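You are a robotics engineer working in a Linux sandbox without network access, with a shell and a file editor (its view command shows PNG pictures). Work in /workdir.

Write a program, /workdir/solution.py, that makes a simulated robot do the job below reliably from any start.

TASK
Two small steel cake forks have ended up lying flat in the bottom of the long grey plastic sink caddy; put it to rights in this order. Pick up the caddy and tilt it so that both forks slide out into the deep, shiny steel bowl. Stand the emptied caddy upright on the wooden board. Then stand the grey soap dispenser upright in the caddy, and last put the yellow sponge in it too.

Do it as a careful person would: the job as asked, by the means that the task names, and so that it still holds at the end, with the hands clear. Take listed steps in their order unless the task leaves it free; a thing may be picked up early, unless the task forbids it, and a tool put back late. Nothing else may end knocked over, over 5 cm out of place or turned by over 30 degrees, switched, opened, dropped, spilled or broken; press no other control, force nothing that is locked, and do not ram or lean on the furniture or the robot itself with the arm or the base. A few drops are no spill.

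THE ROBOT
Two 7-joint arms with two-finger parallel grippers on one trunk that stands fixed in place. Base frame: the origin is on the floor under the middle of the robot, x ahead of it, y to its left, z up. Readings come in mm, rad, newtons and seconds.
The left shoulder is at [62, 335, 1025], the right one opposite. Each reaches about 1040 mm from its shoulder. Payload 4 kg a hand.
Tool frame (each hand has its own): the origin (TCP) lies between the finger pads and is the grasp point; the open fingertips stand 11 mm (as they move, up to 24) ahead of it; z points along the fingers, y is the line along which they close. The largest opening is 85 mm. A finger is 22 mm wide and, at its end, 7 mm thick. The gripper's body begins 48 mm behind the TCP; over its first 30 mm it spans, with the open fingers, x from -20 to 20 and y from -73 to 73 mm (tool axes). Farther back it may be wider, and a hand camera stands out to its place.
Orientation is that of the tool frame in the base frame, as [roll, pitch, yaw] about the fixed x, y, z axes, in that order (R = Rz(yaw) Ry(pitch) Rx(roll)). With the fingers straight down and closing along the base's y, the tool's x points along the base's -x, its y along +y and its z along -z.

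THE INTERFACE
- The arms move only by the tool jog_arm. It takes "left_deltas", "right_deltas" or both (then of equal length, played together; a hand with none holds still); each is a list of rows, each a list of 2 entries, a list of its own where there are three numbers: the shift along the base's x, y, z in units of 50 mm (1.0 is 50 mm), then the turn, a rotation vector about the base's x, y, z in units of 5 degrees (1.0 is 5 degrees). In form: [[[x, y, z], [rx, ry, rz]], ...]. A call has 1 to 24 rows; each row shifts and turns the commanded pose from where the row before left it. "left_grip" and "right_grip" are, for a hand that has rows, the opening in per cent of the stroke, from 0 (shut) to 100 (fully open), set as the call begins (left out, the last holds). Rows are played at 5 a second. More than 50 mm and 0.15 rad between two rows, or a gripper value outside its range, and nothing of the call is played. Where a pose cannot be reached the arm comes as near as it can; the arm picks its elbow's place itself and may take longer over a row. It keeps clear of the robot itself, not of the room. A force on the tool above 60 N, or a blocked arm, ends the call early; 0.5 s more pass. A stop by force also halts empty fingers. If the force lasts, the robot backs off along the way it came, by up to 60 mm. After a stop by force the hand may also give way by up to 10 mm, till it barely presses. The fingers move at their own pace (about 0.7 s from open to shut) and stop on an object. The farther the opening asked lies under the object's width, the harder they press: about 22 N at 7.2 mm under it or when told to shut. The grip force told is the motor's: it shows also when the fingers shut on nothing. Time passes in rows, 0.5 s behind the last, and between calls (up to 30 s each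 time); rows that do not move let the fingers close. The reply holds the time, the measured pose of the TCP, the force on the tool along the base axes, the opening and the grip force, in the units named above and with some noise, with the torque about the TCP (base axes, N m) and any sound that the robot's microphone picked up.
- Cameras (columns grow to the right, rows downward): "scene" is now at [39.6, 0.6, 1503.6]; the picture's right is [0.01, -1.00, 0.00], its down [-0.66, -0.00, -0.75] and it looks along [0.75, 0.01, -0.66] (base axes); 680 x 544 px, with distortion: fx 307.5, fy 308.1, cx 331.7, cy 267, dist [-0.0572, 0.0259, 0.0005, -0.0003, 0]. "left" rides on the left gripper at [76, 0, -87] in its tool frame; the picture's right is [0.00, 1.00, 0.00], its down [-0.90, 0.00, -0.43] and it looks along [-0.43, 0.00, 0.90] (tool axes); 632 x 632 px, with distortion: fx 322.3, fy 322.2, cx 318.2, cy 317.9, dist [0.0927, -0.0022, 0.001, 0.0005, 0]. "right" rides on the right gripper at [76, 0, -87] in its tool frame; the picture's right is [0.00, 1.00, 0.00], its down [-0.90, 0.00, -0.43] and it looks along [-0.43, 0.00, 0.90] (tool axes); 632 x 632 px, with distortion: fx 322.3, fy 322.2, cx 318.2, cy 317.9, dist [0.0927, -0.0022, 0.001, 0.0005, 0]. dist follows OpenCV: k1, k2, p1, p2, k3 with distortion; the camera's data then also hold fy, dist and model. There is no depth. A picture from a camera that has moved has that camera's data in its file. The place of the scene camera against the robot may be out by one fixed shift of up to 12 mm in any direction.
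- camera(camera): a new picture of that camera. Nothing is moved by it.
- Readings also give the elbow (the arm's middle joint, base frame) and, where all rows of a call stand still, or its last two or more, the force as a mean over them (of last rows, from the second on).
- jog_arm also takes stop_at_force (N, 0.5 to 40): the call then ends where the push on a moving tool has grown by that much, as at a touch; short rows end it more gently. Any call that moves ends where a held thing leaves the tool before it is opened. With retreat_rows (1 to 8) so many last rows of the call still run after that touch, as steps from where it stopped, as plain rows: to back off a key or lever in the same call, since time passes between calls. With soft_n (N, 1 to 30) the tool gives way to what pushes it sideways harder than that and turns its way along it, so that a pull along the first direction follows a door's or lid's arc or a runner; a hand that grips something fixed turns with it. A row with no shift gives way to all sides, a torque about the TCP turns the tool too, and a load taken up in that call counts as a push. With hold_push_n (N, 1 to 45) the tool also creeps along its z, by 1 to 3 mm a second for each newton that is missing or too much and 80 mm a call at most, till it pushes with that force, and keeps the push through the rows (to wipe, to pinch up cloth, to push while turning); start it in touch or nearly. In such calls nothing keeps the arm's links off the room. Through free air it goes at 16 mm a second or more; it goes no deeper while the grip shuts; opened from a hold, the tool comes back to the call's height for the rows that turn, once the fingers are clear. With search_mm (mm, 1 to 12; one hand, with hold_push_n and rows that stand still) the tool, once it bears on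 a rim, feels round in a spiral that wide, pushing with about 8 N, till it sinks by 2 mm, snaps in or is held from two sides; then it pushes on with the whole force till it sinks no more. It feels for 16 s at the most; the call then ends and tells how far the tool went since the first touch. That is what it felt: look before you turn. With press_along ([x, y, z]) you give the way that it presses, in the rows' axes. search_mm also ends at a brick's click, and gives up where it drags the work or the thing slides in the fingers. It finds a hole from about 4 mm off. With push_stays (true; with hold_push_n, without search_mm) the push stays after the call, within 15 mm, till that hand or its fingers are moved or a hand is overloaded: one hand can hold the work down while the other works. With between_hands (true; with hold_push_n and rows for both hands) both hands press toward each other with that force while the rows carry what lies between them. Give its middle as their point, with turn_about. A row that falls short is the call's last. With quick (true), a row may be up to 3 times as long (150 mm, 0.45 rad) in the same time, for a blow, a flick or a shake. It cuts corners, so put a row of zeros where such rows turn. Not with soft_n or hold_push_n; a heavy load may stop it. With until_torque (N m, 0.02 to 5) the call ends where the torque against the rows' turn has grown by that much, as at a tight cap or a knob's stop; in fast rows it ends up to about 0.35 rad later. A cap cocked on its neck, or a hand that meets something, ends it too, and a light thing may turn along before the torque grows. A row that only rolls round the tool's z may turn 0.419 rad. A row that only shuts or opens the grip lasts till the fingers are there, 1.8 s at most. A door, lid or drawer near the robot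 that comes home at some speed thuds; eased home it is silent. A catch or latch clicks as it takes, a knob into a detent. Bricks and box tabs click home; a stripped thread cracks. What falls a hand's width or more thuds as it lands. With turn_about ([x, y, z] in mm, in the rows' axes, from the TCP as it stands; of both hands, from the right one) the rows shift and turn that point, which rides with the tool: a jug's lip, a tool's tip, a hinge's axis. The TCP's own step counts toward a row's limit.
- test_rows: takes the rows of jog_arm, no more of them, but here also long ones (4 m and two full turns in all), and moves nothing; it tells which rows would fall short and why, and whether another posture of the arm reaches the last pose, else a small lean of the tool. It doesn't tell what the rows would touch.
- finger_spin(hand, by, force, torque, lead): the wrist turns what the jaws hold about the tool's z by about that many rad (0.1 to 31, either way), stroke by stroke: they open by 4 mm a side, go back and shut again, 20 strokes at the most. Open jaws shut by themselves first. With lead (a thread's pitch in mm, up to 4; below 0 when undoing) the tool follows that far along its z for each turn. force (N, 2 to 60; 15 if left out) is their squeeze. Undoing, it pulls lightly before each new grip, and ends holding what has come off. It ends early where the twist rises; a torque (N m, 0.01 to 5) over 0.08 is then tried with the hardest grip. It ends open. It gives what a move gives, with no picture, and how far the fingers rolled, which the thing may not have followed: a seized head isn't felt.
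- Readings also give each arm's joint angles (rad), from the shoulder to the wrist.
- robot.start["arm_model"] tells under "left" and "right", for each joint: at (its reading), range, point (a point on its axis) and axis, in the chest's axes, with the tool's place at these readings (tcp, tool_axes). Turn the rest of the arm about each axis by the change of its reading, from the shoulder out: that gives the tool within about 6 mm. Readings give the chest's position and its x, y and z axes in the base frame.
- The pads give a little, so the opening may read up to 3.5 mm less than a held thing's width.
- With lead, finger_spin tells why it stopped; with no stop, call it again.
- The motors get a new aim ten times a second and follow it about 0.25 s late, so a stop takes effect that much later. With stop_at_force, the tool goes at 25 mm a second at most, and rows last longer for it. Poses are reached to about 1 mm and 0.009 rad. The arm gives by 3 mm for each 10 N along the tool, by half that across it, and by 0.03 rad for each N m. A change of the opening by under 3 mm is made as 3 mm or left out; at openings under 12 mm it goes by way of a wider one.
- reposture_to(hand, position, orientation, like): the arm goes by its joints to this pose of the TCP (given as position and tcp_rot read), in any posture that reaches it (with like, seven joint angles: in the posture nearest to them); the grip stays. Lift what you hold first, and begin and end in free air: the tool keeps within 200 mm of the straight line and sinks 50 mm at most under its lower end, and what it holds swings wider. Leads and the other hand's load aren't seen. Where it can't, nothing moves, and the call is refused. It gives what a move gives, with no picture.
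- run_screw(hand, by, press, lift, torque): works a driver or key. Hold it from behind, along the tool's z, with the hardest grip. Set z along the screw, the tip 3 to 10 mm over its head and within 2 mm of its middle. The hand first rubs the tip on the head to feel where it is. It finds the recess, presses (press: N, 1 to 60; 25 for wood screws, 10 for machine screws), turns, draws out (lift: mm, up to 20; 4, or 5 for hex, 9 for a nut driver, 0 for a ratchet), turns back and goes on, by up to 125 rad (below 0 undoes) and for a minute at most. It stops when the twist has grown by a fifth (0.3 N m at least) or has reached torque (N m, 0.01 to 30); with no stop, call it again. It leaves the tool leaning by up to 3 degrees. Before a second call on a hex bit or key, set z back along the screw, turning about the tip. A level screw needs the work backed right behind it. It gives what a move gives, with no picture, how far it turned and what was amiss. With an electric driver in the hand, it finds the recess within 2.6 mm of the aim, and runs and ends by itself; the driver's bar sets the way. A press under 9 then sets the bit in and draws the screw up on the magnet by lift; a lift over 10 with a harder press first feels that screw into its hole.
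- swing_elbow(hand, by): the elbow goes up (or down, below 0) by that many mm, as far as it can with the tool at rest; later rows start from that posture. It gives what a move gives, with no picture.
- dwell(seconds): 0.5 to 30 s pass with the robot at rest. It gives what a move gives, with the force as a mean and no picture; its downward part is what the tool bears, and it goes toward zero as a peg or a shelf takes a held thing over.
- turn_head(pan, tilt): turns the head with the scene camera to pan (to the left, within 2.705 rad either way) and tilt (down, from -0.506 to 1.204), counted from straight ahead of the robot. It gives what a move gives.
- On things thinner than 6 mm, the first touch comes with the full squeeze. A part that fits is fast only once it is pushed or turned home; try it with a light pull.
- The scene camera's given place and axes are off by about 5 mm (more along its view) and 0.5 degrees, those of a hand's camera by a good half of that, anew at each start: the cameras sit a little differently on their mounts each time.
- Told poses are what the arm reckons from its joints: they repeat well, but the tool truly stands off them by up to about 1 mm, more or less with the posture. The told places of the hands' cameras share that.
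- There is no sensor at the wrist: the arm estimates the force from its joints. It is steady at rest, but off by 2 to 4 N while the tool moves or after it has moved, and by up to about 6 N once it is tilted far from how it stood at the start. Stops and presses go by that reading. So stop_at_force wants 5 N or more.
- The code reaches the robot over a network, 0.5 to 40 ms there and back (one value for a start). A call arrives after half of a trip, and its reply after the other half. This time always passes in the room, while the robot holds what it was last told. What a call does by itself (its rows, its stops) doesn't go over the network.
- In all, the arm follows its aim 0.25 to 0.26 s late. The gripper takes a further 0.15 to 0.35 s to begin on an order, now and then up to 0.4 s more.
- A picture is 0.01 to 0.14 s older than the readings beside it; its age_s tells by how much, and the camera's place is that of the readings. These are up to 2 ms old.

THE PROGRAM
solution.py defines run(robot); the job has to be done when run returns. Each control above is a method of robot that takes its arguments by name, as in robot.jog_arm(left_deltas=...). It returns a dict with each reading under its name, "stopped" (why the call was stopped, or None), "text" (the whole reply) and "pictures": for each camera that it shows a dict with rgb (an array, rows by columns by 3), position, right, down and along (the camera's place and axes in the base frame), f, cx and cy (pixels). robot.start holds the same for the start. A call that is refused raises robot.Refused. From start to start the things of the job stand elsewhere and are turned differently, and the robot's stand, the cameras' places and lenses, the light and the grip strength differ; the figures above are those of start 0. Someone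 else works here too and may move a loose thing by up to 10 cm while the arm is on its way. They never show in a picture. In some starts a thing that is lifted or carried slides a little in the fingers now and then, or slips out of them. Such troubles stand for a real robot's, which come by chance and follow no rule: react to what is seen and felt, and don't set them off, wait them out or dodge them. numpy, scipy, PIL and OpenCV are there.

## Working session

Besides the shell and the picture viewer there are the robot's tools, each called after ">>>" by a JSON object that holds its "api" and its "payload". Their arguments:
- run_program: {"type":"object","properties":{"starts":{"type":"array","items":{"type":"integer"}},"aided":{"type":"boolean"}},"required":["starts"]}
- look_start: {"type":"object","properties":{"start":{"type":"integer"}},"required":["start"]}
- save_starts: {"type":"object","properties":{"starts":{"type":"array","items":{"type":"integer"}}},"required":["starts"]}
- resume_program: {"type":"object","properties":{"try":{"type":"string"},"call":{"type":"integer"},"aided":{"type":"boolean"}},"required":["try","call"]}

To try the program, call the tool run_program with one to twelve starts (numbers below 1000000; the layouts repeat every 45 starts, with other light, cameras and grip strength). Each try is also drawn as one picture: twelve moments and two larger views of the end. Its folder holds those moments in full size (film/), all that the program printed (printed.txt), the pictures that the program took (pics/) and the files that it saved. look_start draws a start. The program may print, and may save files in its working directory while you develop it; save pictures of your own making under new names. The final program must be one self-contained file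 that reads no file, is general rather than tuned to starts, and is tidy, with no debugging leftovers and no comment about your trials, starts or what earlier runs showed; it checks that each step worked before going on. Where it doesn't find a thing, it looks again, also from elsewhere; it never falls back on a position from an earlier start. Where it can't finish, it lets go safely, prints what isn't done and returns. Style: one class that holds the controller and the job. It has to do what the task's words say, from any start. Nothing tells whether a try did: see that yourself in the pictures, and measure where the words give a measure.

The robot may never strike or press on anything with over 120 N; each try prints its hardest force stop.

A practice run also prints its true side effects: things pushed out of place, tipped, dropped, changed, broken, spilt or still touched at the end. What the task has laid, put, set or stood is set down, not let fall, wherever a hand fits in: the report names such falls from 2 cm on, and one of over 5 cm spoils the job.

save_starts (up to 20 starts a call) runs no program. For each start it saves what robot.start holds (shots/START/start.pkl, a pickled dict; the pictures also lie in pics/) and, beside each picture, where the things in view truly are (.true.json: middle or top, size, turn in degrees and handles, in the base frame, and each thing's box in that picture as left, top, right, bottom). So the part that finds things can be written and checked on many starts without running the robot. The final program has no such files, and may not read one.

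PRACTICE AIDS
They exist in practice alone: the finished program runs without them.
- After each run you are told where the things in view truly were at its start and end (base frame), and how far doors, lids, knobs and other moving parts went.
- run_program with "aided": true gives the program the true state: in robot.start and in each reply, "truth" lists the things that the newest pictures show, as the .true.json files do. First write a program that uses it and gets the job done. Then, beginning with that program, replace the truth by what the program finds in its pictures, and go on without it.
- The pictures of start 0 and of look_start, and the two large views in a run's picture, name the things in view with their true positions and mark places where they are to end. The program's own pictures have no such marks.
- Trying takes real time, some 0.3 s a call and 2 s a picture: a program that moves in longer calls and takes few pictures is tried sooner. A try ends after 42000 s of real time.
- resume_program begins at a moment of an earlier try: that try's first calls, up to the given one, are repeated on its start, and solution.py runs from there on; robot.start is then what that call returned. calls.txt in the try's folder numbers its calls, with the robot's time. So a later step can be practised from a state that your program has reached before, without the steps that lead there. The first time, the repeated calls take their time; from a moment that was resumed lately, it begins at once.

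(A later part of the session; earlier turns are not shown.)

```bash
cd /workdir && cat > summ.py <<'E'
import json,sys,pickle,glob,os
for s in sorted(int(d) for d in os.listdir('shots')):
    T={}
    for c in ['scene','left','right']:
        j=json.load(open(f'shots/{s}/pics/000_{c}.true.json'))
        for t in j['things']:
            key=(t['name'],tuple(t.get('centre',t.get('top'))))
            T[key]=t
    st=pickle.load(open(f'shots/{s}/start.pkl','rb'))
    print('==',s,st['left_position'],st['right_position'],st['chest position'],st['head pan, tilt'],st['pictures']['scene']['position'])
    for k,t in sorted(T.items()):
        print('   ',t['name'],{kk:v for kk,v in t.items() if kk not in('name','box')})
E
python3 summ.py
```

```text
== 0 [358.3, 114.3, 1271.9] [350.4, -137.2, 1271.9] [-0.1, 0.1, 1024.6] [0.007, 0.724] [3.9600e+01 6.0000e-01 1.5036e+03]
    cake fork {'centre': [825.0, -34.0, 907.0], 'size': [130.0, 22.0, 3.0], 'yaw': -150.0, 'tilt': 0, 'foot_top_z': [906.0, 909.0]}
    cake fork {'centre': [839.0, -59.0, 907.0], 'size': [130.0, 22.0, 3.0], 'yaw': -150.0, 'tilt': 0, 'foot_top_z': [906.0, 909.0]}
    dish sponge {'centre': [827.0, -191.0, 915.0], 'corners': [[862.0, -193.0, 918.0], [825.0, -156.0, 912.0], [793.0, -189.0, 918.0], [829.0, -226.0, 912.0]], 'top_z': 930.0}
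    sandwich board {'centre': [589.0, -211.0, 906.0], 'size': [190.0, 145.0, 12.0], 'yaw': 37.0, 'tilt': 0, 'foot_top_z': [900.0, 912.0]}
    sink caddy {'top': [832.0, -47.0, 906.0], 'size': [164.0, 49.0], 'yaw': -150.0}
    sink caddy {'centre': [832.0, -47.0, 927.0], 'size': [200.0, 85.0, 55.0], 'yaw': -150.0, 'tilt': 0, 'foot_top_z': [900.0, 955.0]}
    small steel mixing bowl {'centre': [709.0, 140.0, 956.0], 'size': [145.0, 148.0, 111.0], 'yaw': -45.0, 'tilt': 0, 'foot_top_z': [900.0, 1011.0]}
    washing-up liquid dispenser {'centre': [848.0, 412.0, 963.0], 'size': [56.0, 56.0, 125.0], 'yaw': -21.0, 'tilt': 0, 'foot_top_z': [900.0, 1025.0]}
== 1 [373.8, 335.8, 1129.3] [291.1, -355.3, 1271.8] [-0.2, -0.2, 1024.7] [-0.717, 0.801] [  12.9  -60.1 1496.4]
    back left hob knob {'centre': [670.0, 375.0, 970.0], 'handles': [[670.0, 375.0, 978.0]], 'moves': 'turns', 'axis': [0.0, 0.0, -1.0], 'pivot': [670.0, 375.0, 960.0], 'now': 0.0, 'shut_open': [0.0, 160.0]}
    blue dish cloth {'centre': [524.0, 217.0, 916.0], 'corners': [[604.0, 129.0, 901.0], [564.0, 329.0, 924.0], [437.0, 247.0, 901.0], [485.0, 147.0, 902.0]], 'top_z': 953.0, 'own_corners': [[437.0, 247.0, 901.0], [485.0, 147.0, 902.0], [604.0, 129.0, 901.0], [564.0, 329.0, 924.0]], 'lies_open': 0.51}
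    cake fork {'centre': [554.0, -639.0, 907.0], 'size': [130.0, 22.0, 3.0], 'yaw': -102.0, 'tilt': 0, 'foot_top_z': [906.0, 909.0]}
    dish sponge {'centre': [400.0, -720.0, 915.0], 'corners': [[423.0, -746.0, 918.0], [423.0, -694.0, 912.0], [377.0, -694.0, 918.0], [377.0, -746.0, 912.0]], 'top_z': 930.0}
    front left hob knob {'centre': [585.0, 375.0, 970.0], 'handles': [[585.0, 375.0, 978.0]], 'moves': 'turns', 'axis': [0.0, 0.0, -1.0], 'pivot': [585.0, 375.0, 960.0], 'now': 0.0, 'shut_open': [0.0, 160.0]}
    front right hob knob {'centre': [755.0, 375.0, 970.0], 'handles': [[755.0, 375.0, 978.0]], 'moves': 'turns', 'axis': [0.0, 0.0, -1.0], 'pivot': [755.0, 375.0, 960.0], 'now': 0.0, 'shut_open': [0.0, 160.0]}
    hob drawer {'centre': [626.0, 379.0, 764.0], 'handles': [[402.0, 379.0, 790.0]], 'moves': 'slides', 'axis': [-1.0, 0.0, 0.0], 'now': 0.0, 'shut_open': [0.0, 379.0]}
    hob spark button {'centre': [505.0, 375.0, 964.0], 'handles': [[505.0, 375.0, 967.0]], 'moves': 'slides', 'axis': [0.0, 0.0, -1.0], 'now': -0.0, 'shut_open': [0.0, 3.0]}
    sandwich board {'centre': [211.0, -588.0, 906.0], 'size': [190.0, 145.0, 12.0], 'yaw': -15.0, 'tilt': 0, 'foot_top_z': [900.0, 912.0]}
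    sink caddy {'centre': [540.0, -636.0, 927.0], 'size': [200.0, 85.0, 55.0], 'yaw': -102.0, 'tilt': 0, 'foot_top_z': [900.0, 955.0]}
    small steel mixing bowl {'centre': [518.0, -412.0, 956.0], 'size': [145.0, 148.0, 111.0], 'yaw': -3.0, 'tilt': 0, 'foot_top_z': [900.0, 1011.0]}
    steel soup pot {'centre': [605.0, 555.0, 1027.0], 'size': [275.0, 196.0, 85.0], 'yaw': -90.0, 'tilt': 0, 'foot_top_z': [985.0, 1070.0], 'handles': [[605.0, 425.0, 1054.0], [605.0, 685.0, 1054.0]]}
    steel soup pot lid {'centre': [605.0, 555.0, 1089.0], 'size': [200.0, 200.0, 47.0], 'yaw': -90.0, 'tilt': 0, 'foot_top_z': [1066.0, 1113.0], 'handles': [[605.0, 555.0, 1108.0]]}
    washing-up liquid dispenser {'centre': [892.0, -343.0, 962.0], 'size': [56.0, 56.0, 125.0], 'yaw': -175.0, 'tilt': 0, 'foot_top_z': [900.0, 1025.0]}
== 2 [354.4, 125.4, 1272.7] [336.8, -167.0, 1272.2] [-0.0, -0.1, 1024.8] [0.054, 0.717] [  39.8    5.3 1504.3]
    cake fork {'centre': [763.0, 25.0, 907.0], 'size': [130.0, 22.0, 3.0], 'yaw': -132.0, 'tilt': 0, 'foot_top_z': [906.0, 909.0]}
    cake fork {'centre': [784.0, 6.0, 907.0], 'size': [130.0, 22.0, 3.0], 'yaw': -132.0, 'tilt': 0, 'foot_top_z': [906.0, 909.0]}
    dish sponge {'centre': [827.0, -191.0, 915.0], 'corners': [[862.0, -193.0, 918.0], [825.0, -156.0, 912.0], [793.0, -189.0, 918.0], [829.0, -226.0, 912.0]], 'top_z': 930.0}
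    sandwich board {'centre': [622.0, -232.0, 906.0], 'size': [190.0, 145.0, 12.0], 'yaw': 128.0, 'tilt': 0, 'foot_top_z': [900.0, 912.0]}
    sink caddy {'top': [774.0, 16.0, 906.0], 'size': [164.0, 49.0], 'yaw': -132.0}
    sink caddy {'centre': [774.0, 16.0, 927.0], 'size': [200.0, 85.0, 55.0], 'yaw': -132.0, 'tilt': 0, 'foot_top_z': [900.0, 955.0]}
    small steel mixing bowl {'centre': [652.0, 134.0, 956.0], 'size': [145.0, 148.0, 111.0], 'yaw': -130.0, 'tilt': 0, 'foot_top_z': [900.0, 1011.0]}
    washing-up liquid dispenser {'centre': [889.0, 385.0, 962.0], 'size': [56.0, 56.0, 125.0], 'yaw': 139.0, 'tilt': 0, 'foot_top_z': [900.0, 1025.0]}
== 3 [373.2, 335.3, 1129.2] [303.2, -345.8, 1271.9] [0.1, 0.2, 1024.9] [-0.688, 0.789] [  15.2  -58.4 1497.5]
    back left hob knob {'centre': [620.0, 375.0, 970.0], 'handles': [[620.0, 375.0, 978.0]], 'moves': 'turns', 'axis': [0.0, 0.0, -1.0], 'pivot': [620.0, 375.0, 960.0], 'now': 0.0, 'shut_open': [0.0, 160.0]}
    blue dish cloth {'centre': [474.0, 217.0, 916.0], 'corners': [[554.0, 129.0, 901.0], [514.0, 329.0, 924.0], [387.0, 247.0, 901.0], [435.0, 147.0, 902.0]], 'top_z': 953.0, 'own_corners': [[387.0, 247.0, 901.0], [435.0, 147.0, 902.0], [554.0, 129.0, 901.0], [514.0, 329.0, 924.0]], 'lies_open': 0.51}
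    cake fork {'centre': [472.0, -644.0, 907.0], 'size': [130.0, 22.0, 3.0], 'yaw': 109.0, 'tilt': 0, 'foot_top_z': [906.0, 909.0]}
    cake fork {'centre': [498.0, -634.0, 907.0], 'size': [130.0, 22.0, 3.0], 'yaw': 109.0, 'tilt': 0, 'foot_top_z': [906.0, 909.0]}
    dish sponge {'centre': [350.0, -720.0, 915.0], 'corners': [[373.0, -746.0, 918.0], [373.0, -694.0, 912.0], [327.0, -694.0, 918.0], [327.0, -746.0, 912.0]], 'top_z': 930.0}
    front left hob knob {'centre': [535.0, 375.0, 970.0], 'handles': [[535.0, 375.0, 978.0]], 'moves': 'turns', 'axis': [0.0, 0.0, -1.0], 'pivot': [535.0, 375.0, 960.0], 'now': 0.0, 'shut_open': [0.0, 160.0]}
    front right hob knob {'centre': [705.0, 375.0, 970.0], 'handles': [[705.0, 375.0, 978.0]], 'moves': 'turns', 'axis': [0.0, 0.0, -1.0], 'pivot': [705.0, 375.0, 960.0], 'now': 0.0, 'shut_open': [0.0, 160.0]}
    hob drawer {'centre': [576.0, 379.0, 764.0], 'handles': [[352.0, 379.0, 790.0]], 'moves': 'slides', 'axis': [-1.0, 0.0, 0.0], 'now': 0.0, 'shut_open': [0.0, 379.0]}
    hob spark button {'centre': [455.0, 375.0, 964.0], 'handles': [[455.0, 375.0, 967.0]], 'moves': 'slides', 'axis': [0.0, 0.0, -1.0], 'now': -0.0, 'shut_open': [0.0, 3.0]}
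    sandwich board {'centre': [168.0, -570.0, 906.0], 'size': [190.0, 145.0, 12.0], 'yaw': -3.0, 'tilt': 0, 'foot_top_z': [900.0, 912.0]}
    sink caddy {'top': [485.0, -639.0, 906.0], 'size': [164.0, 49.0], 'yaw': 109.0}
    sink caddy {'centre': [485.0, -639.0, 927.0], 'size': [200.0, 85.0, 55.0], 'yaw': 109.0, 'tilt': 0, 'foot_top_z': [900.0, 955.0]}
    small steel mixing bowl {'centre': [453.0, -415.0, 956.0], 'size': [145.0, 148.0, 111.0], 'yaw': -175.0, 'tilt': 0, 'foot_top_z': [900.0, 1011.0]}
    steel soup pot {'centre': [555.0, 555.0, 1027.0], 'size': [275.0, 196.0, 85.0], 'yaw': -90.0, 'tilt': 0, 'foot_top_z': [985.0, 1070.0], 'handles': [[555.0, 425.0, 1054.0], [555.0, 685.0, 1054.0]]}
    steel soup pot lid {'centre': [555.0, 555.0, 1089.0], 'size': [200.0, 200.0, 47.0], 'yaw': -90.0, 'tilt': 0, 'foot_top_z': [1066.0, 1113.0], 'handles': [[555.0, 555.0, 1108.0]]}
    washing-up liquid dispenser {'centre': [863.0, -289.0, 962.0], 'size': [56.0, 56.0, 125.0], 'yaw': -98.0, 'tilt': 0, 'foot_top_z': [900.0, 1025.0]}
== 4 [373.7, 335.5, 1129.0] [312.6, -337.9, 1272.2] [0.1, -0.1, 1024.7] [-0.749, 0.794] [  11.2  -62.5 1497. ]
    back left hob knob {'centre': [670.0, 375.0, 970.0], 'handles': [[670.0, 375.0, 978.0]], 'moves': 'turns', 'axis': [0.0, 0.0, -1.0], 'pivot': [670.0, 375.0, 960.0], 'now': 0.0, 'shut_open': [0.0, 160.0]}
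    blue dish cloth {'centre': [524.0, 217.0, 916.0], 'corners': [[604.0, 129.0, 901.0], [564.0, 329.0, 924.0], [437.0, 247.0, 901.0], [485.0, 147.0, 902.0]], 'top_z': 953.0, 'own_corners': [[437.0, 247.0, 901.0], [485.0, 147.0, 902.0], [604.0, 129.0, 901.0], [564.0, 329.0, 924.0]], 'lies_open': 0.51}
    cake fork {'centre': [529.0, -619.0, 907.0], 'size': [130.0, 22.0, 3.0], 'yaw': -107.0, 'tilt': 0, 'foot_top_z': [906.0, 909.0]}
    dish sponge {'centre': [400.0, -720.0, 915.0], 'corners': [[423.0, -746.0, 918.0], [423.0, -694.0, 912.0], [377.0, -694.0, 918.0], [377.0, -746.0, 912.0]], 'top_z': 930.0}
    front left hob knob {'centre': [585.0, 375.0, 970.0], 'handles': [[585.0, 375.0, 978.0]], 'moves': 'turns', 'axis': [0.0, 0.0, -1.0], 'pivot': [585.0, 375.0, 960.0], 'now': 0.0, 'shut_open': [0.0, 160.0]}
    hob drawer {'centre': [626.0, 379.0, 764.0], 'handles': [[402.0, 379.0, 790.0]], 'moves': 'slides', 'axis': [-1.0, 0.0, 0.0], 'now': 0.0, 'shut_open': [0.0, 379.0]}
    hob spark button {'centre': [505.0, 375.0, 964.0], 'handles': [[505.0, 375.0, 967.0]], 'moves': 'slides', 'axis': [0.0, 0.0, -1.0], 'now': -0.0, 'shut_open': [0.0, 3.0]}
    sandwich board {'centre': [246.0, -617.0, 906.0], 'size': [190.0, 145.0, 12.0], 'yaw': 175.0, 'tilt': 0, 'foot_top_z': [900.0, 912.0]}
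    sink caddy {'centre': [516.0, -615.0, 927.0], 'size': [200.0, 85.0, 55.0], 'yaw': -107.0, 'tilt': 0, 'foot_top_z': [900.0, 955.0]}
    small steel mixing bowl {'centre': [517.0, -388.0, 956.0], 'size': [145.0, 148.0, 111.0], 'yaw': 137.0, 'tilt': 0, 'foot_top_z': [900.0, 1011.0]}
    steel soup pot {'centre': [605.0, 555.0, 1027.0], 'size': [275.0, 196.0, 85.0], 'yaw': -90.0, 'tilt': 0, 'foot_top_z': [985.0, 1070.0], 'handles': [[605.0, 425.0, 1054.0], [605.0, 685.0, 1054.0]]}
    steel soup pot lid {'centre': [605.0, 555.0, 1089.0], 'size': [200.0, 200.0, 47.0], 'yaw': -90.0, 'tilt': 0, 'foot_top_z': [1066.0, 1113.0], 'handles': [[605.0, 555.0, 1108.0]]}
    washing-up liquid dispenser {'centre': [868.0, -244.0, 963.0], 'size': [56.0, 56.0, 125.0], 'yaw': -46.0, 'tilt': 0, 'foot_top_z': [900.0, 1025.0]}
== 5 [344.9, 149.9, 1272.4] [325.4, -188.5, 1272.3] [-0.0, -0.0, 1024.7] [-0.038, 0.635] [  43.7   -3.8 1512.2]
    cake fork {'centre': [856.0, -15.0, 907.0], 'size': [130.0, 22.0, 3.0], 'yaw': -58.0, 'tilt': 0, 'foot_top_z': [906.0, 909.0]}
    dish sponge {'centre': [827.0, -191.0, 915.0], 'corners': [[862.0, -193.0, 918.0], [825.0, -156.0, 912.0], [793.0, -189.0, 918.0], [829.0, -226.0, 912.0]], 'top_z': 930.0}
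    sandwich board {'centre': [626.0, -211.0, 906.0], 'size': [190.0, 145.0, 12.0], 'yaw': 48.0, 'tilt': 0, 'foot_top_z': [900.0, 912.0]}
    sink caddy {'top': [844.0, -23.0, 906.0], 'size': [164.0, 49.0], 'yaw': -58.0}
    sink caddy {'centre': [844.0, -23.0, 927.0], 'size': [200.0, 85.0, 55.0], 'yaw': -58.0, 'tilt': 0, 'foot_top_z': [900.0, 955.0]}
    small steel mixing bowl {'centre': [675.0, 92.0, 956.0], 'size': [145.0, 148.0, 111.0], 'yaw': 47.0, 'tilt': 0, 'foot_top_z': [900.0, 1011.0]}
    washing-up liquid dispenser {'centre': [779.0, 221.0, 962.0], 'size': [56.0, 56.0, 125.0], 'yaw': -178.0, 'tilt': 0, 'foot_top_z': [900.0, 1025.0]}
== 6 [373.4, 335.6, 1129.2] [278.6, -365.6, 1271.7] [-0.1, -0.1, 1024.9] [-0.658, 0.653] [  22.3  -60.6 1510.5]
    back left hob knob {'centre': [720.0, 375.0, 970.0], 'handles': [[720.0, 375.0, 978.0]], 'moves': 'turns', 'axis': [0.0, 0.0, -1.0], 'pivot': [720.0, 375.0, 960.0], 'now': 0.0, 'shut_open': [0.0, 160.0]}
    blue dish cloth {'centre': [574.0, 217.0, 916.0], 'corners': [[654.0, 129.0, 901.0], [614.0, 329.0, 924.0], [487.0, 247.0, 901.0], [535.0, 147.0, 902.0]], 'top_z': 953.0, 'own_corners': [[487.0, 247.0, 901.0], [535.0, 147.0, 902.0], [654.0, 129.0, 901.0], [614.0, 329.0, 924.0]], 'lies_open': 0.51}
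    cake fork {'centre': [564.0, -619.0, 907.0], 'size': [130.0, 22.0, 3.0], 'yaw': -168.0, 'tilt': 0, 'foot_top_z': [906.0, 909.0]}
    dish sponge {'centre': [450.0, -720.0, 915.0], 'corners': [[473.0, -746.0, 918.0], [473.0, -694.0, 912.0], [427.0, -694.0, 918.0], [427.0, -746.0, 912.0]], 'top_z': 930.0}
    front left hob knob {'centre': [635.0, 375.0, 970.0], 'handles': [[635.0, 375.0, 978.0]], 'moves': 'turns', 'axis': [0.0, 0.0, -1.0], 'pivot': [635.0, 375.0, 960.0], 'now': 0.0, 'shut_open': [0.0, 160.0]}
    hob spark button {'centre': [555.0, 375.0, 964.0], 'handles': [[555.0, 375.0, 967.0]], 'moves': 'slides', 'axis': [0.0, 0.0, -1.0], 'now': -0.0, 'shut_open': [0.0, 3.0]}
    sandwich board {'centre': [303.0, -590.0, 906.0], 'size': [190.0, 145.0, 12.0], 'yaw': 120.0, 'tilt': 0, 'foot_top_z': [900.0, 912.0]}
    sink caddy {'centre': [561.0, -605.0, 927.0], 'size': [200.0, 85.0, 55.0], 'yaw': -168.0, 'tilt': 0, 'foot_top_z': [900.0, 955.0]}
    small steel mixing bowl {'centre': [600.0, -402.0, 956.0], 'size': [145.0, 148.0, 111.0], 'yaw': -90.0, 'tilt': 0, 'foot_top_z': [900.0, 1011.0]}
    steel soup pot {'centre': [655.0, 555.0, 1027.0], 'size': [275.0, 196.0, 85.0], 'yaw': -90.0, 'tilt': 0, 'foot_top_z': [985.0, 1070.0], 'handles': [[655.0, 425.0, 1054.0], [655.0, 685.0, 1054.0]]}
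    steel soup pot lid {'centre': [655.0, 555.0, 1089.0], 'size': [200.0, 200.0, 47.0], 'yaw': -90.0, 'tilt': 0, 'foot_top_z': [1066.0, 1113.0], 'handles': [[655.0, 555.0, 1108.0]]}
    washing-up liquid dispenser {'centre': [960.0, -271.0, 962.0], 'size': [56.0, 56.0, 125.0], 'yaw': 147.0, 'tilt': 0, 'foot_top_z': [900.0, 1025.0]}
== 7 [345.8, 147.6, 1272.2] [341.4, -158.4, 1272.5] [-0.1, 0.1, 1024.9] [-0.065, 0.578] [  45.8   -6.6 1518.1]
    cake fork {'centre': [802.0, 11.0, 907.0], 'size': [130.0, 22.0, 3.0], 'yaw': -143.0, 'tilt': 0, 'foot_top_z': [906.0, 909.0]}
    cake fork {'centre': [819.0, -11.0, 907.0], 'size': [130.0, 22.0, 3.0], 'yaw': -143.0, 'tilt': 0, 'foot_top_z': [906.0, 909.0]}
    dish sponge {'centre': [827.0, -191.0, 915.0], 'corners': [[862.0, -193.0, 918.0], [825.0, -156.0, 912.0], [793.0, -189.0, 918.0], [829.0, -226.0, 912.0]], 'top_z': 930.0}
    sandwich board {'centre': [651.0, -249.0, 906.0], 'size': [190.0, 145.0, 12.0], 'yaw': -123.0, 'tilt': 0, 'foot_top_z': [900.0, 912.0]}
    sink caddy {'top': [810.0, 0.0, 906.0], 'size': [164.0, 49.0], 'yaw': -143.0}
    sink caddy {'centre': [810.0, 0.0, 927.0], 'size': [200.0, 85.0, 55.0], 'yaw': -143.0, 'tilt': 0, 'foot_top_z': [900.0, 955.0]}
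    small steel mixing bowl {'centre': [649.0, 134.0, 956.0], 'size': [145.0, 148.0, 111.0], 'yaw': 14.0, 'tilt': 0, 'foot_top_z': [900.0, 1011.0]}
    washing-up liquid dispenser {'centre': [805.0, 247.0, 962.0], 'size': [56.0, 56.0, 125.0], 'yaw': -98.0, 'tilt': 0, 'foot_top_z': [900.0, 1025.0]}
== 8 [334.8, 171.4, 1272.1] [354.7, -124.8, 1272.3] [-0.0, -0.1, 1024.7] [0.035, 0.583] [  45.9    3.5 1517.6]
< truncated lines 96-122 >
...-112.7, 1272.1] [-0.1, -0.1, 1024.9] [0.056, 0.607] [  44.8    5.5 1515.1]
    cake fork {'centre': [737.0, 0.0, 907.0], 'size': [130.0, 22.0, 3.0], 'yaw': 45.0, 'tilt': 0, 'foot_top_z': [906.0, 909.0]}
    cake fork {'centre': [757.0, -20.0, 907.0], 'size': [130.0, 22.0, 3.0], 'yaw': 45.0, 'tilt': 0, 'foot_top_z': [906.0, 909.0]}
    dish sponge {'centre': [827.0, -191.0, 915.0], 'corners': [[862.0, -193.0, 918.0], [825.0, -156.0, 912.0], [793.0, -189.0, 918.0], [829.0, -226.0, 912.0]], 'top_z': 930.0}
    sandwich board {'centre': [599.0, -235.0, 906.0], 'size': [190.0, 145.0, 12.0], 'yaw': 137.0, 'tilt': 0, 'foot_top_z': [900.0, 912.0]}
    sink caddy {'top': [747.0, -10.0, 906.0], 'size': [164.0, 49.0], 'yaw': 45.0}
    sink caddy {'centre': [747.0, -10.0, 927.0], 'size': [200.0, 85.0, 55.0], 'yaw': 45.0, 'tilt': 0, 'foot_top_z': [900.0, 955.0]}
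    small steel mixing bowl {'centre': [651.0, 95.0, 956.0], 'size': [145.0, 148.0, 111.0], 'yaw': -51.0, 'tilt': 0, 'foot_top_z': [900.0, 1011.0]}
    washing-up liquid dispenser {'centre': [880.0, 441.0, 963.0], 'size': [56.0, 56.0, 125.0], 'yaw': -104.0, 'tilt': 0, 'foot_top_z': [900.0, 1025.0]}
== 12 [359.5, 109.5, 1270.5] [340.7, -159.3, 1271.8] [0.1, -0.1, 1024.8] [0.045, 0.672] [  42.1    4.5 1508.8]
    cake fork {'centre': [727.0, -57.0, 907.0], 'size': [130.0, 22.0, 3.0], 'yaw': 50.0, 'tilt': 0, 'foot_top_z': [906.0, 909.0]}
    cake fork {'centre': [749.0, -76.0, 907.0], 'size': [130.0, 22.0, 3.0], 'yaw': 50.0, 'tilt': 0, 'foot_top_z': [906.0, 909.0]}
    dish sponge {'centre': [827.0, -191.0, 915.0], 'corners': [[862.0, -193.0, 918.0], [825.0, -156.0, 912.0], [793.0, -189.0, 918.0], [829.0, -226.0, 912.0]], 'top_z': 930.0}
    sandwich board {'centre': [547.0, -268.0, 906.0], 'size': [190.0, 145.0, 12.0], 'yaw': -125.0, 'tilt': 0, 'foot_top_z': [900.0, 912.0]}
    sink caddy {'top': [738.0, -66.0, 906.0], 'size': [164.0, 49.0], 'yaw': 50.0}
    sink caddy {'centre': [738.0, -66.0, 927.0], 'size': [200.0, 85.0, 55.0], 'yaw': 50.0, 'tilt': 0, 'foot_top_z': [900.0, 955.0]}
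    small steel mixing bowl {'centre': [635.0, 103.0, 956.0], 'size': [145.0, 148.0, 111.0], 'yaw': -36.0, 'tilt': 0, 'foot_top_z': [900.0, 1011.0]}
    washing-up liquid dispenser {'centre': [843.0, 310.0, 962.0], 'size': [56.0, 56.0, 125.0], 'yaw': -180.0, 'tilt': 0, 'foot_top_z': [900.0, 1025.0]}
== 13 [349.7, 137.9, 1272.4] [336.9, -167.6, 1272.2] [-0.0, 0.0, 1025.0] [0.091, 0.838] [  32.9    8.1 1493.1]
    cake fork {'centre': [829.0, -45.0, 907.0], 'size': [130.0, 22.0, 3.0], 'yaw': 57.0, 'tilt': 0, 'foot_top_z': [906.0, 909.0]}
    dish sponge {'centre': [827.0, -191.0, 915.0], 'corners': [[862.0, -193.0, 918.0], [825.0, -156.0, 912.0], [793.0, -189.0, 918.0], [829.0, -226.0, 912.0]], 'top_z': 930.0}
    sandwich board {'centre': [623.0, -185.0, 906.0], 'size': [190.0, 145.0, 12.0], 'yaw': -103.0, 'tilt': 0, 'foot_top_z': [900.0, 912.0]}
    sink caddy {'top': [817.0, -37.0, 906.0], 'size': [164.0, 49.0], 'yaw': 57.0}
    sink caddy {'centre': [817.0, -37.0, 927.0], 'size': [200.0, 85.0, 55.0], 'yaw': 57.0, 'tilt': 0, 'foot_top_z': [900.0, 955.0]}
    small steel mixing bowl {'centre': [699.0, 120.0, 956.0], 'size': [145.0, 148.0, 111.0], 'yaw': 82.0, 'tilt': 0, 'foot_top_z': [900.0, 1011.0]}
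    washing-up liquid dispenser {'centre': [855.0, 472.0, 962.0], 'size': [56.0, 56.0, 125.0], 'yaw': -172.0, 'tilt': 0, 'foot_top_z': [900.0, 1025.0]}
== 14 [374.0, 334.8, 1129.2] [275.5, -367.6, 1272.1] [0.0, -0.1, 1025.0] [-0.827, 0.855] [   3.6  -64.9 1491.6]
    back left hob knob {'centre': [670.0, 375.0, 970.0], 'handles': [[670.0, 375.0, 978.0]], 'moves': 'turns', 'axis': [0.0, 0.0, -1.0], 'pivot': [670.0, 375.0, 960.0], 'now': 0.0, 'shut_open': [0.0, 160.0]}
    blue dish cloth {'centre': [524.0, 217.0, 916.0], 'corners': [[604.0, 129.0, 901.0], [564.0, 329.0, 924.0], [437.0, 247.0, 901.0], [485.0, 147.0, 902.0]], 'top_z': 953.0, 'own_corners': [[437.0, 247.0, 901.0], [485.0, 147.0, 902.0], [604.0, 129.0, 901.0], [564.0, 329.0, 924.0]], 'lies_open': 0.51}
    cake fork {'centre': [544.0, -645.0, 907.0], 'size': [130.0, 22.0, 3.0], 'yaw': -116.0, 'tilt': 0, 'foot_top_z': [906.0, 909.0]}
    dish sponge {'centre': [400.0, -720.0, 915.0], 'corners': [[423.0, -746.0, 918.0], [423.0, -694.0, 912.0], [377.0, -694.0, 918.0], [377.0, -746.0, 912.0]], 'top_z': 930.0}
    front left hob knob {'centre': [585.0, 375.0, 970.0], 'handles': [[585.0, 375.0, 978.0]], 'moves': 'turns', 'axis': [0.0, 0.0, -1.0], 'pivot': [585.0, 375.0, 960.0], 'now': 0.0, 'shut_open': [0.0, 160.0]}
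    front right hob knob {'centre': [755.0, 375.0, 970.0], 'handles': [[755.0, 375.0, 978.0]], 'moves': 'turns', 'axis': [0.0, 0.0, -1.0], 'pivot': [755.0, 375.0, 960.0], 'now': 0.0, 'shut_open': [0.0, 160.0]}
    hob drawer {'centre': [626.0, 379.0, 764.0], 'handles': [[402.0, 379.0, 790.0]], 'moves': 'slides', 'axis': [-1.0, 0.0, 0.0], 'now': 0.0, 'shut_open': [0.0, 379.0]}
    hob spark button {'centre': [505.0, 375.0, 964.0], 'handles': [[505.0, 375.0, 967.0]], 'moves': 'slides', 'axis': [0.0, 0.0, -1.0], 'now': -0.0, 'shut_open': [0.0, 3.0]}
    sandwich board {'centre': [260.0, -635.0, 906.0], 'size': [190.0, 145.0, 12.0], 'yaw': -166.0, 'tilt': 0, 'foot_top_z': [900.0, 912.0]}
    sink caddy {'centre': [531.0, -639.0, 927.0], 'size': [200.0, 85.0, 55.0], 'yaw': -116.0, 'tilt': 0, 'foot_top_z': [900.0, 955.0]}
    small steel mixing bowl {'centre': [532.0, -378.0, 956.0], 'size': [145.0, 148.0, 111.0], 'yaw': -161.0, 'tilt': 0, 'foot_top_z': [900.0, 1011.0]}
    steel soup pot {'centre': [605.0, 555.0, 1027.0], 'size': [275.0, 196.0, 85.0], 'yaw': -90.0, 'tilt': 0, 'foot_top_z': [985.0, 1070.0], 'handles': [[605.0, 425.0, 1054.0], [605.0, 685.0, 1054.0]]}
    steel soup pot lid {'centre': [605.0, 555.0, 1089.0], 'size': [200.0, 200.0, 47.0], 'yaw': -90.0, 'tilt': 0, 'foot_top_z': [1066.0, 1113.0], 'handles': [[605.0, 555.0, 1108.0]]}
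    washing-up liquid dispenser {'centre': [890.0, -348.0, 962.0], 'size': [56.0, 56.0, 125.0], 'yaw': -152.0, 'tilt': 0, 'foot_top_z': [900.0, 1025.0]}
== 15 [339.6, 163.5, 1272.4] [330.2, -180.9, 1271.4] [0.1, 0.2, 1024.8] [0.122, 0.623] [  43.5   12.2 1513.5]
    cake fork {'centre': [873.0, -43.0, 907.0], 'size': [130.0, 22.0, 3.0], 'yaw': -58.0, 'tilt': 0, 'foot_top_z': [906.0, 909.0]}
    dish sponge {'centre': [827.0, -191.0, 915.0], 'corners': [[862.0, -193.0, 918.0], [825.0, -156.0, 912.0], [793.0, -189.0, 918.0], [829.0, -226.0, 912.0]], 'top_z': 930.0}
    sandwich board {'centre': [614.0, -236.0, 906.0], 'size': [190.0, 145.0, 12.0], 'yaw': 135.0, 'tilt': 0, 'foot_top_z': [900.0, 912.0]}
    sink caddy {'top': [861.0, -50.0, 906.0], 'size': [164.0, 49.0], 'yaw': -58.0}
    sink caddy {'centre': [861.0, -50.0, 927.0], 'size': [200.0, 85.0, 55.0], 'yaw': -58.0, 'tilt': 0, 'foot_top_z': [900.0, 955.0]}
    small steel mixing bowl {'centre': [733.0, 123.0, 956.0], 'size': [145.0, 148.0, 111.0], 'yaw': -45.0, 'tilt': 0, 'foot_top_z': [900.0, 1011.0]}
    washing-up liquid dispenser {'centre': [824.0, 441.0, 963.0], 'size': [56.0, 56.0, 125.0], 'yaw': 29.0, 'tilt': 0, 'foot_top_z': [900.0, 1025.0]}
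== 16 [373.9, 335.2, 1129.2] [256.5, -275.0, 1272.0] [0.2, -0.1, 1024.9] [-0.866, 0.824] [   2.3  -68.6 1494.3]
    back left hob knob {'centre': [670.0, 375.0, 970.0], 'handles': [[670.0, 375.0, 978.0]], 'moves': 'turns', 'axis': [0.0, 0.0, -1.0], 'pivot': [670.0, 375.0, 960.0], 'now': 0.0, 'shut_open': [0.0, 160.0]}
    blue dish cloth {'centre': [524.0, 217.0, 916.0], 'corners': [[604.0, 129.0, 901.0], [564.0, 329.0, 924.0], [437.0, 247.0, 901.0], [485.0, 147.0, 902.0]], 'top_z': 953.0, 'own_corners': [[437.0, 247.0, 901.0], [485.0, 147.0, 902.0], [604.0, 129.0, 901.0], [564.0, 329.0, 924.0]], 'lies_open': 0.51}
    cake fork {'centre': [477.0, -602.0, 907.0], 'size': [130.0, 22.0, 3.0], 'yaw': 32.0, 'tilt': 0, 'foot_top_z': [906.0, 909.0]}
    dish sponge {'centre': [400.0, -720.0, 915.0], 'corners': [[423.0, -746.0, 918.0], [423.0, -694.0, 912.0], [377.0, -694.0, 918.0], [377.0, -746.0, 912.0]], 'top_z': 930.0}
    front left hob knob {'centre': [585.0, 375.0, 970.0], 'handles': [[585.0, 375.0, 978.0]], 'moves': 'turns', 'axis': [0.0, 0.0, -1.0], 'pivot': [585.0, 375.0, 960.0], 'now': 0.0, 'shut_open': [0.0, 160.0]}
    front right hob knob {'centre': [755.0, 375.0, 970.0], 'handles': [[755.0, 375.0, 978.0]], 'moves': 'turns', 'axis': [0.0, 0.0, -1.0], 'pivot': [755.0, 375.0, 960.0], 'now': 0.0, 'shut_open': [0.0, 160.0]}
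    hob drawer {'centre': [626.0, 379.0, 764.0], 'handles': [[402.0, 379.0, 790.0]], 'moves': 'slides', 'axis': [-1.0, 0.0, 0.0], 'now': 0.0, 'shut_open': [0.0, 379.0]}
    hob spark button {'centre': [505.0, 375.0, 964.0], 'handles': [[505.0, 375.0, 967.0]], 'moves': 'slides', 'axis': [0.0, 0.0, -1.0], 'now': -0.0, 'shut_open': [0.0, 3.0]}
    sandwich board {'centre': [234.0, -617.0, 906.0], 'size': [190.0, 145.0, 12.0], 'yaw': -111.0, 'tilt': 0, 'foot_top_z': [900.0, 912.0]}
    sink caddy {'centre': [470.0, -590.0, 927.0], 'size': [200.0, 85.0, 55.0], 'yaw': 32.0, 'tilt': 0, 'foot_top_z': [900.0, 955.0]}
    small steel mixing bowl {'centre': [570.0, -364.0, 956.0], 'size': [145.0, 148.0, 111.0], 'yaw': 96.0, 'tilt': 0, 'foot_top_z': [900.0, 1011.0]}
    steel soup pot {'centre': [605.0, 555.0, 1027.0], 'size': [275.0, 196.0, 85.0], 'yaw': -90.0, 'tilt': 0, 'foot_top_z': [985.0, 1070.0], 'handles': [[605.0, 425.0, 1054.0], [605.0, 685.0, 1054.0]]}
    steel soup pot lid {'centre': [605.0, 555.0, 1089.0], 'size': [200.0, 200.0, 47.0], 'yaw': -90.0, 'tilt': 0, 'foot_top_z': [1066.0, 1113.0], 'handles': [[605.0, 555.0, 1108.0]]}
    washing-up liquid dispenser {'centre': [910.0, -361.0, 962.0], 'size': [56.0, 56.0, 125.0], 'yaw': -123.0, 'tilt': 0, 'foot_top_z': [900.0, 1025.0]}
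== 17 [374.2, 335.2, 1129.4] [309.3, -340.4, 1272.2] [-0.2, 0.2, 1024.7] [-0.885, 0.592] [   8.4  -78.5 1516.6]
    back left hob knob {'centre': [670.0, 375.0, 970.0], 'handles': [[670.0, 375.0, 978.0]], 'moves': 'turns', 'axis': [0.0, 0.0, -1.0], 'pivot': [670.0, 375.0, 960.0], 'now': 0.0, 'shut_open': [0.0, 160.0]}
    blue dish cloth {'centre': [524.0, 217.0, 916.0], 'corners': [[604.0, 129.0, 901.0], [564.0, 329.0, 924.0], [437.0, 247.0, 901.0], [485.0, 147.0, 902.0]], 'top_z': 953.0, 'own_corners': [[437.0, 247.0, 901.0], [485.0, 147.0, 902.0], [604.0, 129.0, 901.0], [564.0, 329.0, 924.0]], 'lies_open': 0.51}
    cake fork {'centre': [529.0, -609.0, 907.0], 'size': [130.0, 22.0, 3.0], 'yaw': 104.0, 'tilt': 0, 'foot_top_z': [906.0, 909.0]}
    cake fork {'centre': [557.0, -602.0, 907.0], 'size': [130.0, 22.0, 3.0], 'yaw': 104.0, 'tilt': 0, 'foot_top_z': [906.0, 909.0]}
    dish sponge {'centre': [400.0, -720.0, 915.0], 'corners': [[423.0, -746.0, 918.0], [423.0, -694.0, 912.0], [377.0, -694.0, 918.0], [377.0, -746.0, 912.0]], 'top_z': 930.0}
    front left hob knob {'centre': [585.0, 375.0, 970.0], 'handles': [[585.0, 375.0, 978.0]], 'moves': 'turns', 'axis': [0.0, 0.0, -1.0], 'pivot': [585.0, 375.0, 960.0], 'now': 0.0, 'shut_open': [0.0, 160.0]}
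    front right hob knob {'centre': [755.0, 375.0, 970.0], 'handles': [[755.0, 375.0, 978.0]], 'moves': 'turns', 'axis': [0.0, 0.0, -1.0], 'pivot': [755.0, 375.0, 960.0], 'now': 0.0, 'shut_open': [0.0, 160.0]}
    hob drawer {'centre': [626.0, 379.0, 764.0], 'handles': [[402.0, 379.0, 790.0]], 'moves': 'slides', 'axis': [-1.0, 0.0, 0.0], 'now': 0.0, 'shut_open': [0.0, 379.0]}
    hob spark button {'centre': [505.0, 375.0, 964.0], 'handles': [[505.0, 375.0, 967.0]], 'moves': 'slides', 'axis': [0.0, 0.0, -1.0], 'now': -0.0, 'shut_open': [0.0, 3.0]}
    sandwich board {'centre': [221.0, -617.0, 906.0], 'size': [190.0, 145.0, 12.0], 'yaw': 95.0, 'tilt': 0, 'foot_top_z': [900.0, 912.0]}
    sink caddy {'top': [543.0, -605.0, 906.0], 'size': [164.0, 49.0], 'yaw': 104.0}
    sink caddy {'centre': [543.0, -605.0, 927.0], 'size': [200.0, 85.0, 55.0], 'yaw': 104.0, 'tilt': 0, 'foot_top_z': [900.0, 955.0]}
    small steel mixing bowl {'centre': [533.0, -377.0, 956.0], 'size': [145.0, 148.0, 111.0], 'yaw': -157.0, 'tilt': 0, 'foot_top_z': [900.0, 1011.0]}
    steel soup pot {'centre': [605.0, 555.0, 1027.0], 'size': [275.0, 196.0, 85.0], 'yaw': -90.0, 'tilt': 0, 'foot_top_z': [985.0, 1070.0], 'handles': [[605.0, 425.0, 1054.0], [605.0, 685.0, 1054.0]]}
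    steel soup pot lid {'centre': [605.0, 555.0, 1089.0], 'size': [200.0, 200.0, 47.0], 'yaw': -90.0, 'tilt': 0, 'foot_top_z': [1066.0, 1113.0], 'handles': [[605.0, 555.0, 1108.0]]}
    washing-up liquid dispenser {'centre': [905.0, -329.0, 963.0], 'size': [56.0, 56.0, 125.0], 'yaw': 110.0, 'tilt': 0, 'foot_top_z': [900.0, 1025.0]}
== 18 [342.7, 154.5, 1272.0] [358.0, -115.2, 1271.5] [-0.0, -0.1, 1024.8] [-0.03, 0.682] [  41.6   -2.9 1507.6]
    cake fork {'centre': [850.0, -45.0, 907.0], 'size': [130.0, 22.0, 3.0], 'yaw': -41.0, 'tilt': 0, 'foot_top_z': [906.0, 909.0]}
    cake fork {'centre': [869.0, -24.0, 907.0], 'size': [130.0, 22.0, 3.0], 'yaw': -41.0, 'tilt': 0, 'foot_top_z': [906.0, 909.0]}
    dish sponge {'centre': [827.0, -191.0, 915.0], 'corners': [[862.0, -193.0, 918.0], [825.0, -156.0, 912.0], [793.0, -189.0, 918.0], [829.0, -226.0, 912.0]], 'top_z': 930.0}
    sandwich board {'centre': [617.0, -218.0, 906.0], 'size': [190.0, 145.0, 12.0], 'yaw': -4.0, 'tilt': 0, 'foot_top_z': [900.0, 912.0]}
    sink caddy {'top': [859.0, -35.0, 906.0], 'size': [164.0, 49.0], 'yaw': -41.0}
    sink caddy {'centre': [859.0, -35.0, 927.0], 'size': [200.0, 85.0, 55.0], 'yaw': -41.0, 'tilt': 0, 'foot_top_z': [900.0, 955.0]}
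    small steel mixing bowl {'centre': [679.0, 126.0, 956.0], 'size': [145.0, 148.0, 111.0], 'yaw': -136.0, 'tilt': 0, 'foot_top_z': [900.0, 1011.0]}
    washing-up liquid dispenser {'centre': [904.0, 399.0, 962.0], 'size': [56.0, 56.0, 125.0], 'yaw': -55.0, 'tilt': 0, 'foot_top_z': [900.0, 1025.0]}
== 19 [341.7, 157.9, 1272.0] [349.0, -138.8, 1272.8] [-0.1, -0.1, 1024.9] [0.103, 0.728] [  39.     9.8 1503.3]
    cake fork {'centre': [935.0, -9.0, 907.0], 'size': [130.0, 22.0, 3.0], 'yaw': -43.0, 'tilt': 0, 'foot_top_z': [906.0, 909.0]}
    dish sponge {'centre': [827.0, -191.0, 915.0], 'corners': [[862.0, -193.0, 918.0], [825.0, -156.0, 912.0], [793.0, -189.0, 918.0], [829.0, -226.0, 912.0]], 'top_z': 930.0}
    sandwich board {'centre': [625.0, -253.0, 906.0], 'size': [190.0, 145.0, 12.0], 'yaw': -60.0, 'tilt': 0, 'foot_top_z': [900.0, 912.0]}
    sink caddy {'top': [926.0, -19.0, 906.0], 'size': [164.0, 49.0], 'yaw': -43.0}
    sink caddy {'centre': [926.0, -19.0, 927.0], 'size': [200.0, 85.0, 55.0], 'yaw': -43.0, 'tilt': 0, 'foot_top_z': [900.0, 955.0]}
    small steel mixing bowl {'centre': [682.0, 140.0, 956.0], 'size': [145.0, 148.0, 111.0], 'yaw': -13.0, 'tilt': 0, 'foot_top_z': [900.0, 1011.0]}
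    washing-up liquid dispenser {'centre': [818.0, 531.0, 962.0], 'size': [56.0, 56.0, 125.0], 'yaw': -115.0, 'tilt': 0, 'foot_top_z': [900.0, 1025.0]}
```

```bash
cd /workdir && python3 -c "
import cv2,numpy as np
for k in range(0,20,6):
    ims=[cv2.imread(f'shots/{s}/pics/000_scene.png') for s in range(k,min(k+6,20))]
    while len(ims)<6: ims.append(np.zeros_like(ims[0]))
    ims=[cv2.resize(i,(680,544)) for i in ims]
    cv2.imwrite(f'pics/m{k}.png',np.vstack([np.hstack(ims[:3]),np.hstack(ims[3:])]))
"
```

```text
(no output)
```

View /workdir/pics/m0.png

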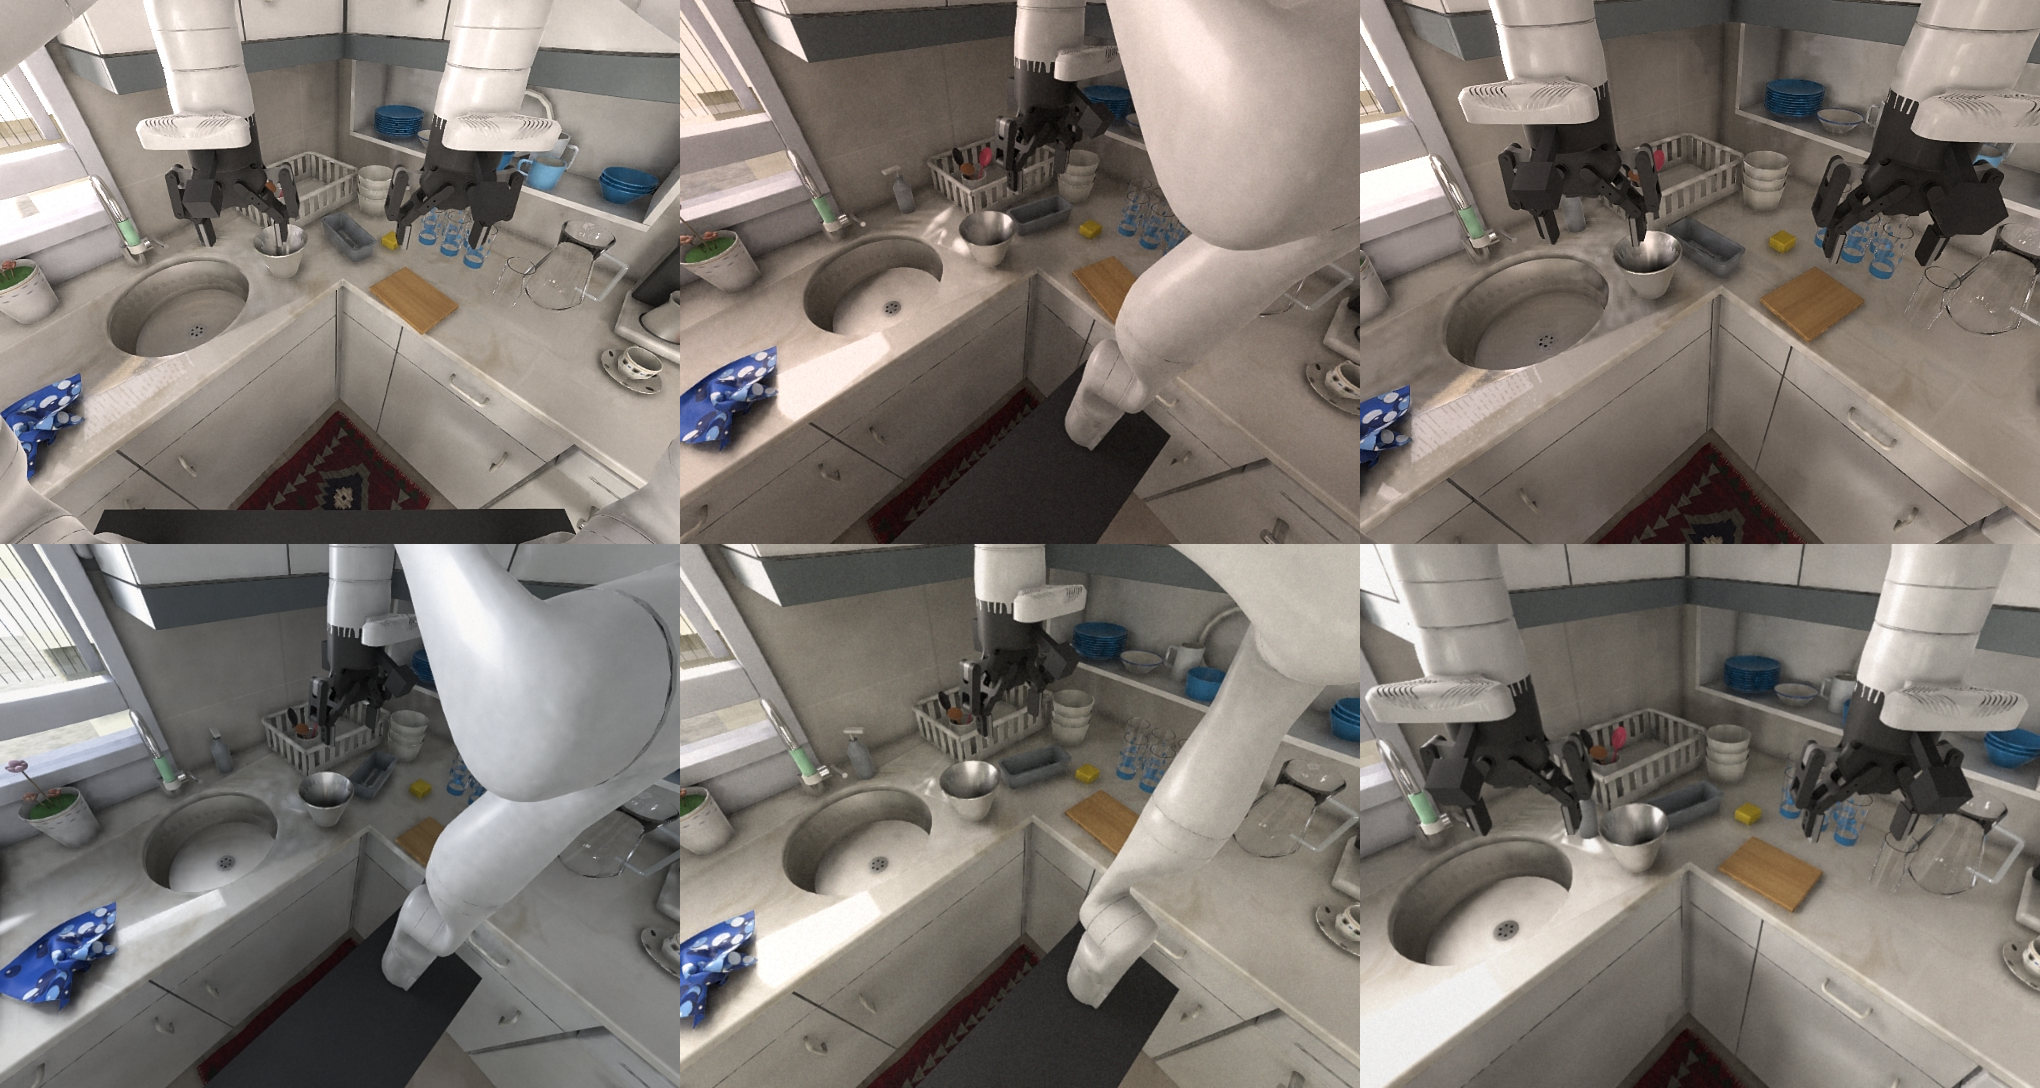

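>>> {"api": "save_starts", "payload": {"starts": [20,21,22,23,24,25,26,27,28,29,30,31,32,33,34]}}

```text
shots/20: start.pkl, pics/000_scene.true.json, pics/000_right.true.json, pics/000_left.true.json
shots/21: start.pkl, pics/000_scene.true.json, pics/000_right.true.json, pics/000_left.true.json
shots/22: start.pkl, pics/000_scene.true.json, pics/000_right.true.json, pics/000_left.true.json
shots/23: start.pkl, pics/000_scene.true.json, pics/000_right.true.json, pics/000_left.true.json
shots/24: start.pkl, pics/000_scene.true.json, pics/000_right.true.json, pics/000_left.true.json
shots/25: start.pkl, pics/000_scene.true.json, pics/000_right.true.json, pics/000_left.true.json
shots/26: start.pkl, pics/000_scene.true.json, pics/000_right.true.json, pics/000_left.true.json
shots/27: start.pkl, pics/000_scene.true.json, pics/000_right.true.json, pics/000_left.true.json
shots/28: start.pkl, pics/000_scene.true.json, pics/000_right.true.json, pics/000_left.true.json
shots/29: start.pkl, pics/000_scene.true.json, pics/000_right.true.json, pics/000_left.true.json
shots/30: start.pkl, pics/000_scene.true.json, pics/000_right.true.json, pics/000_left.true.json
shots/31: start.pkl, pics/000_scene.true.json, pics/000_right.true.json, pics/000_left.true.json
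shots/32: start.pkl, pics/000_scene.true.json, pics/000_right.true.json, pics/000_left.true.json
shots/33: start.pkl, pics/000_scene.true.json, pics/000_right.true.json, pics/000_left.true.json
shots/34: start.pkl, pics/000_scene.true.json, pics/000_right.true.json, pics/000_left.true.json
```

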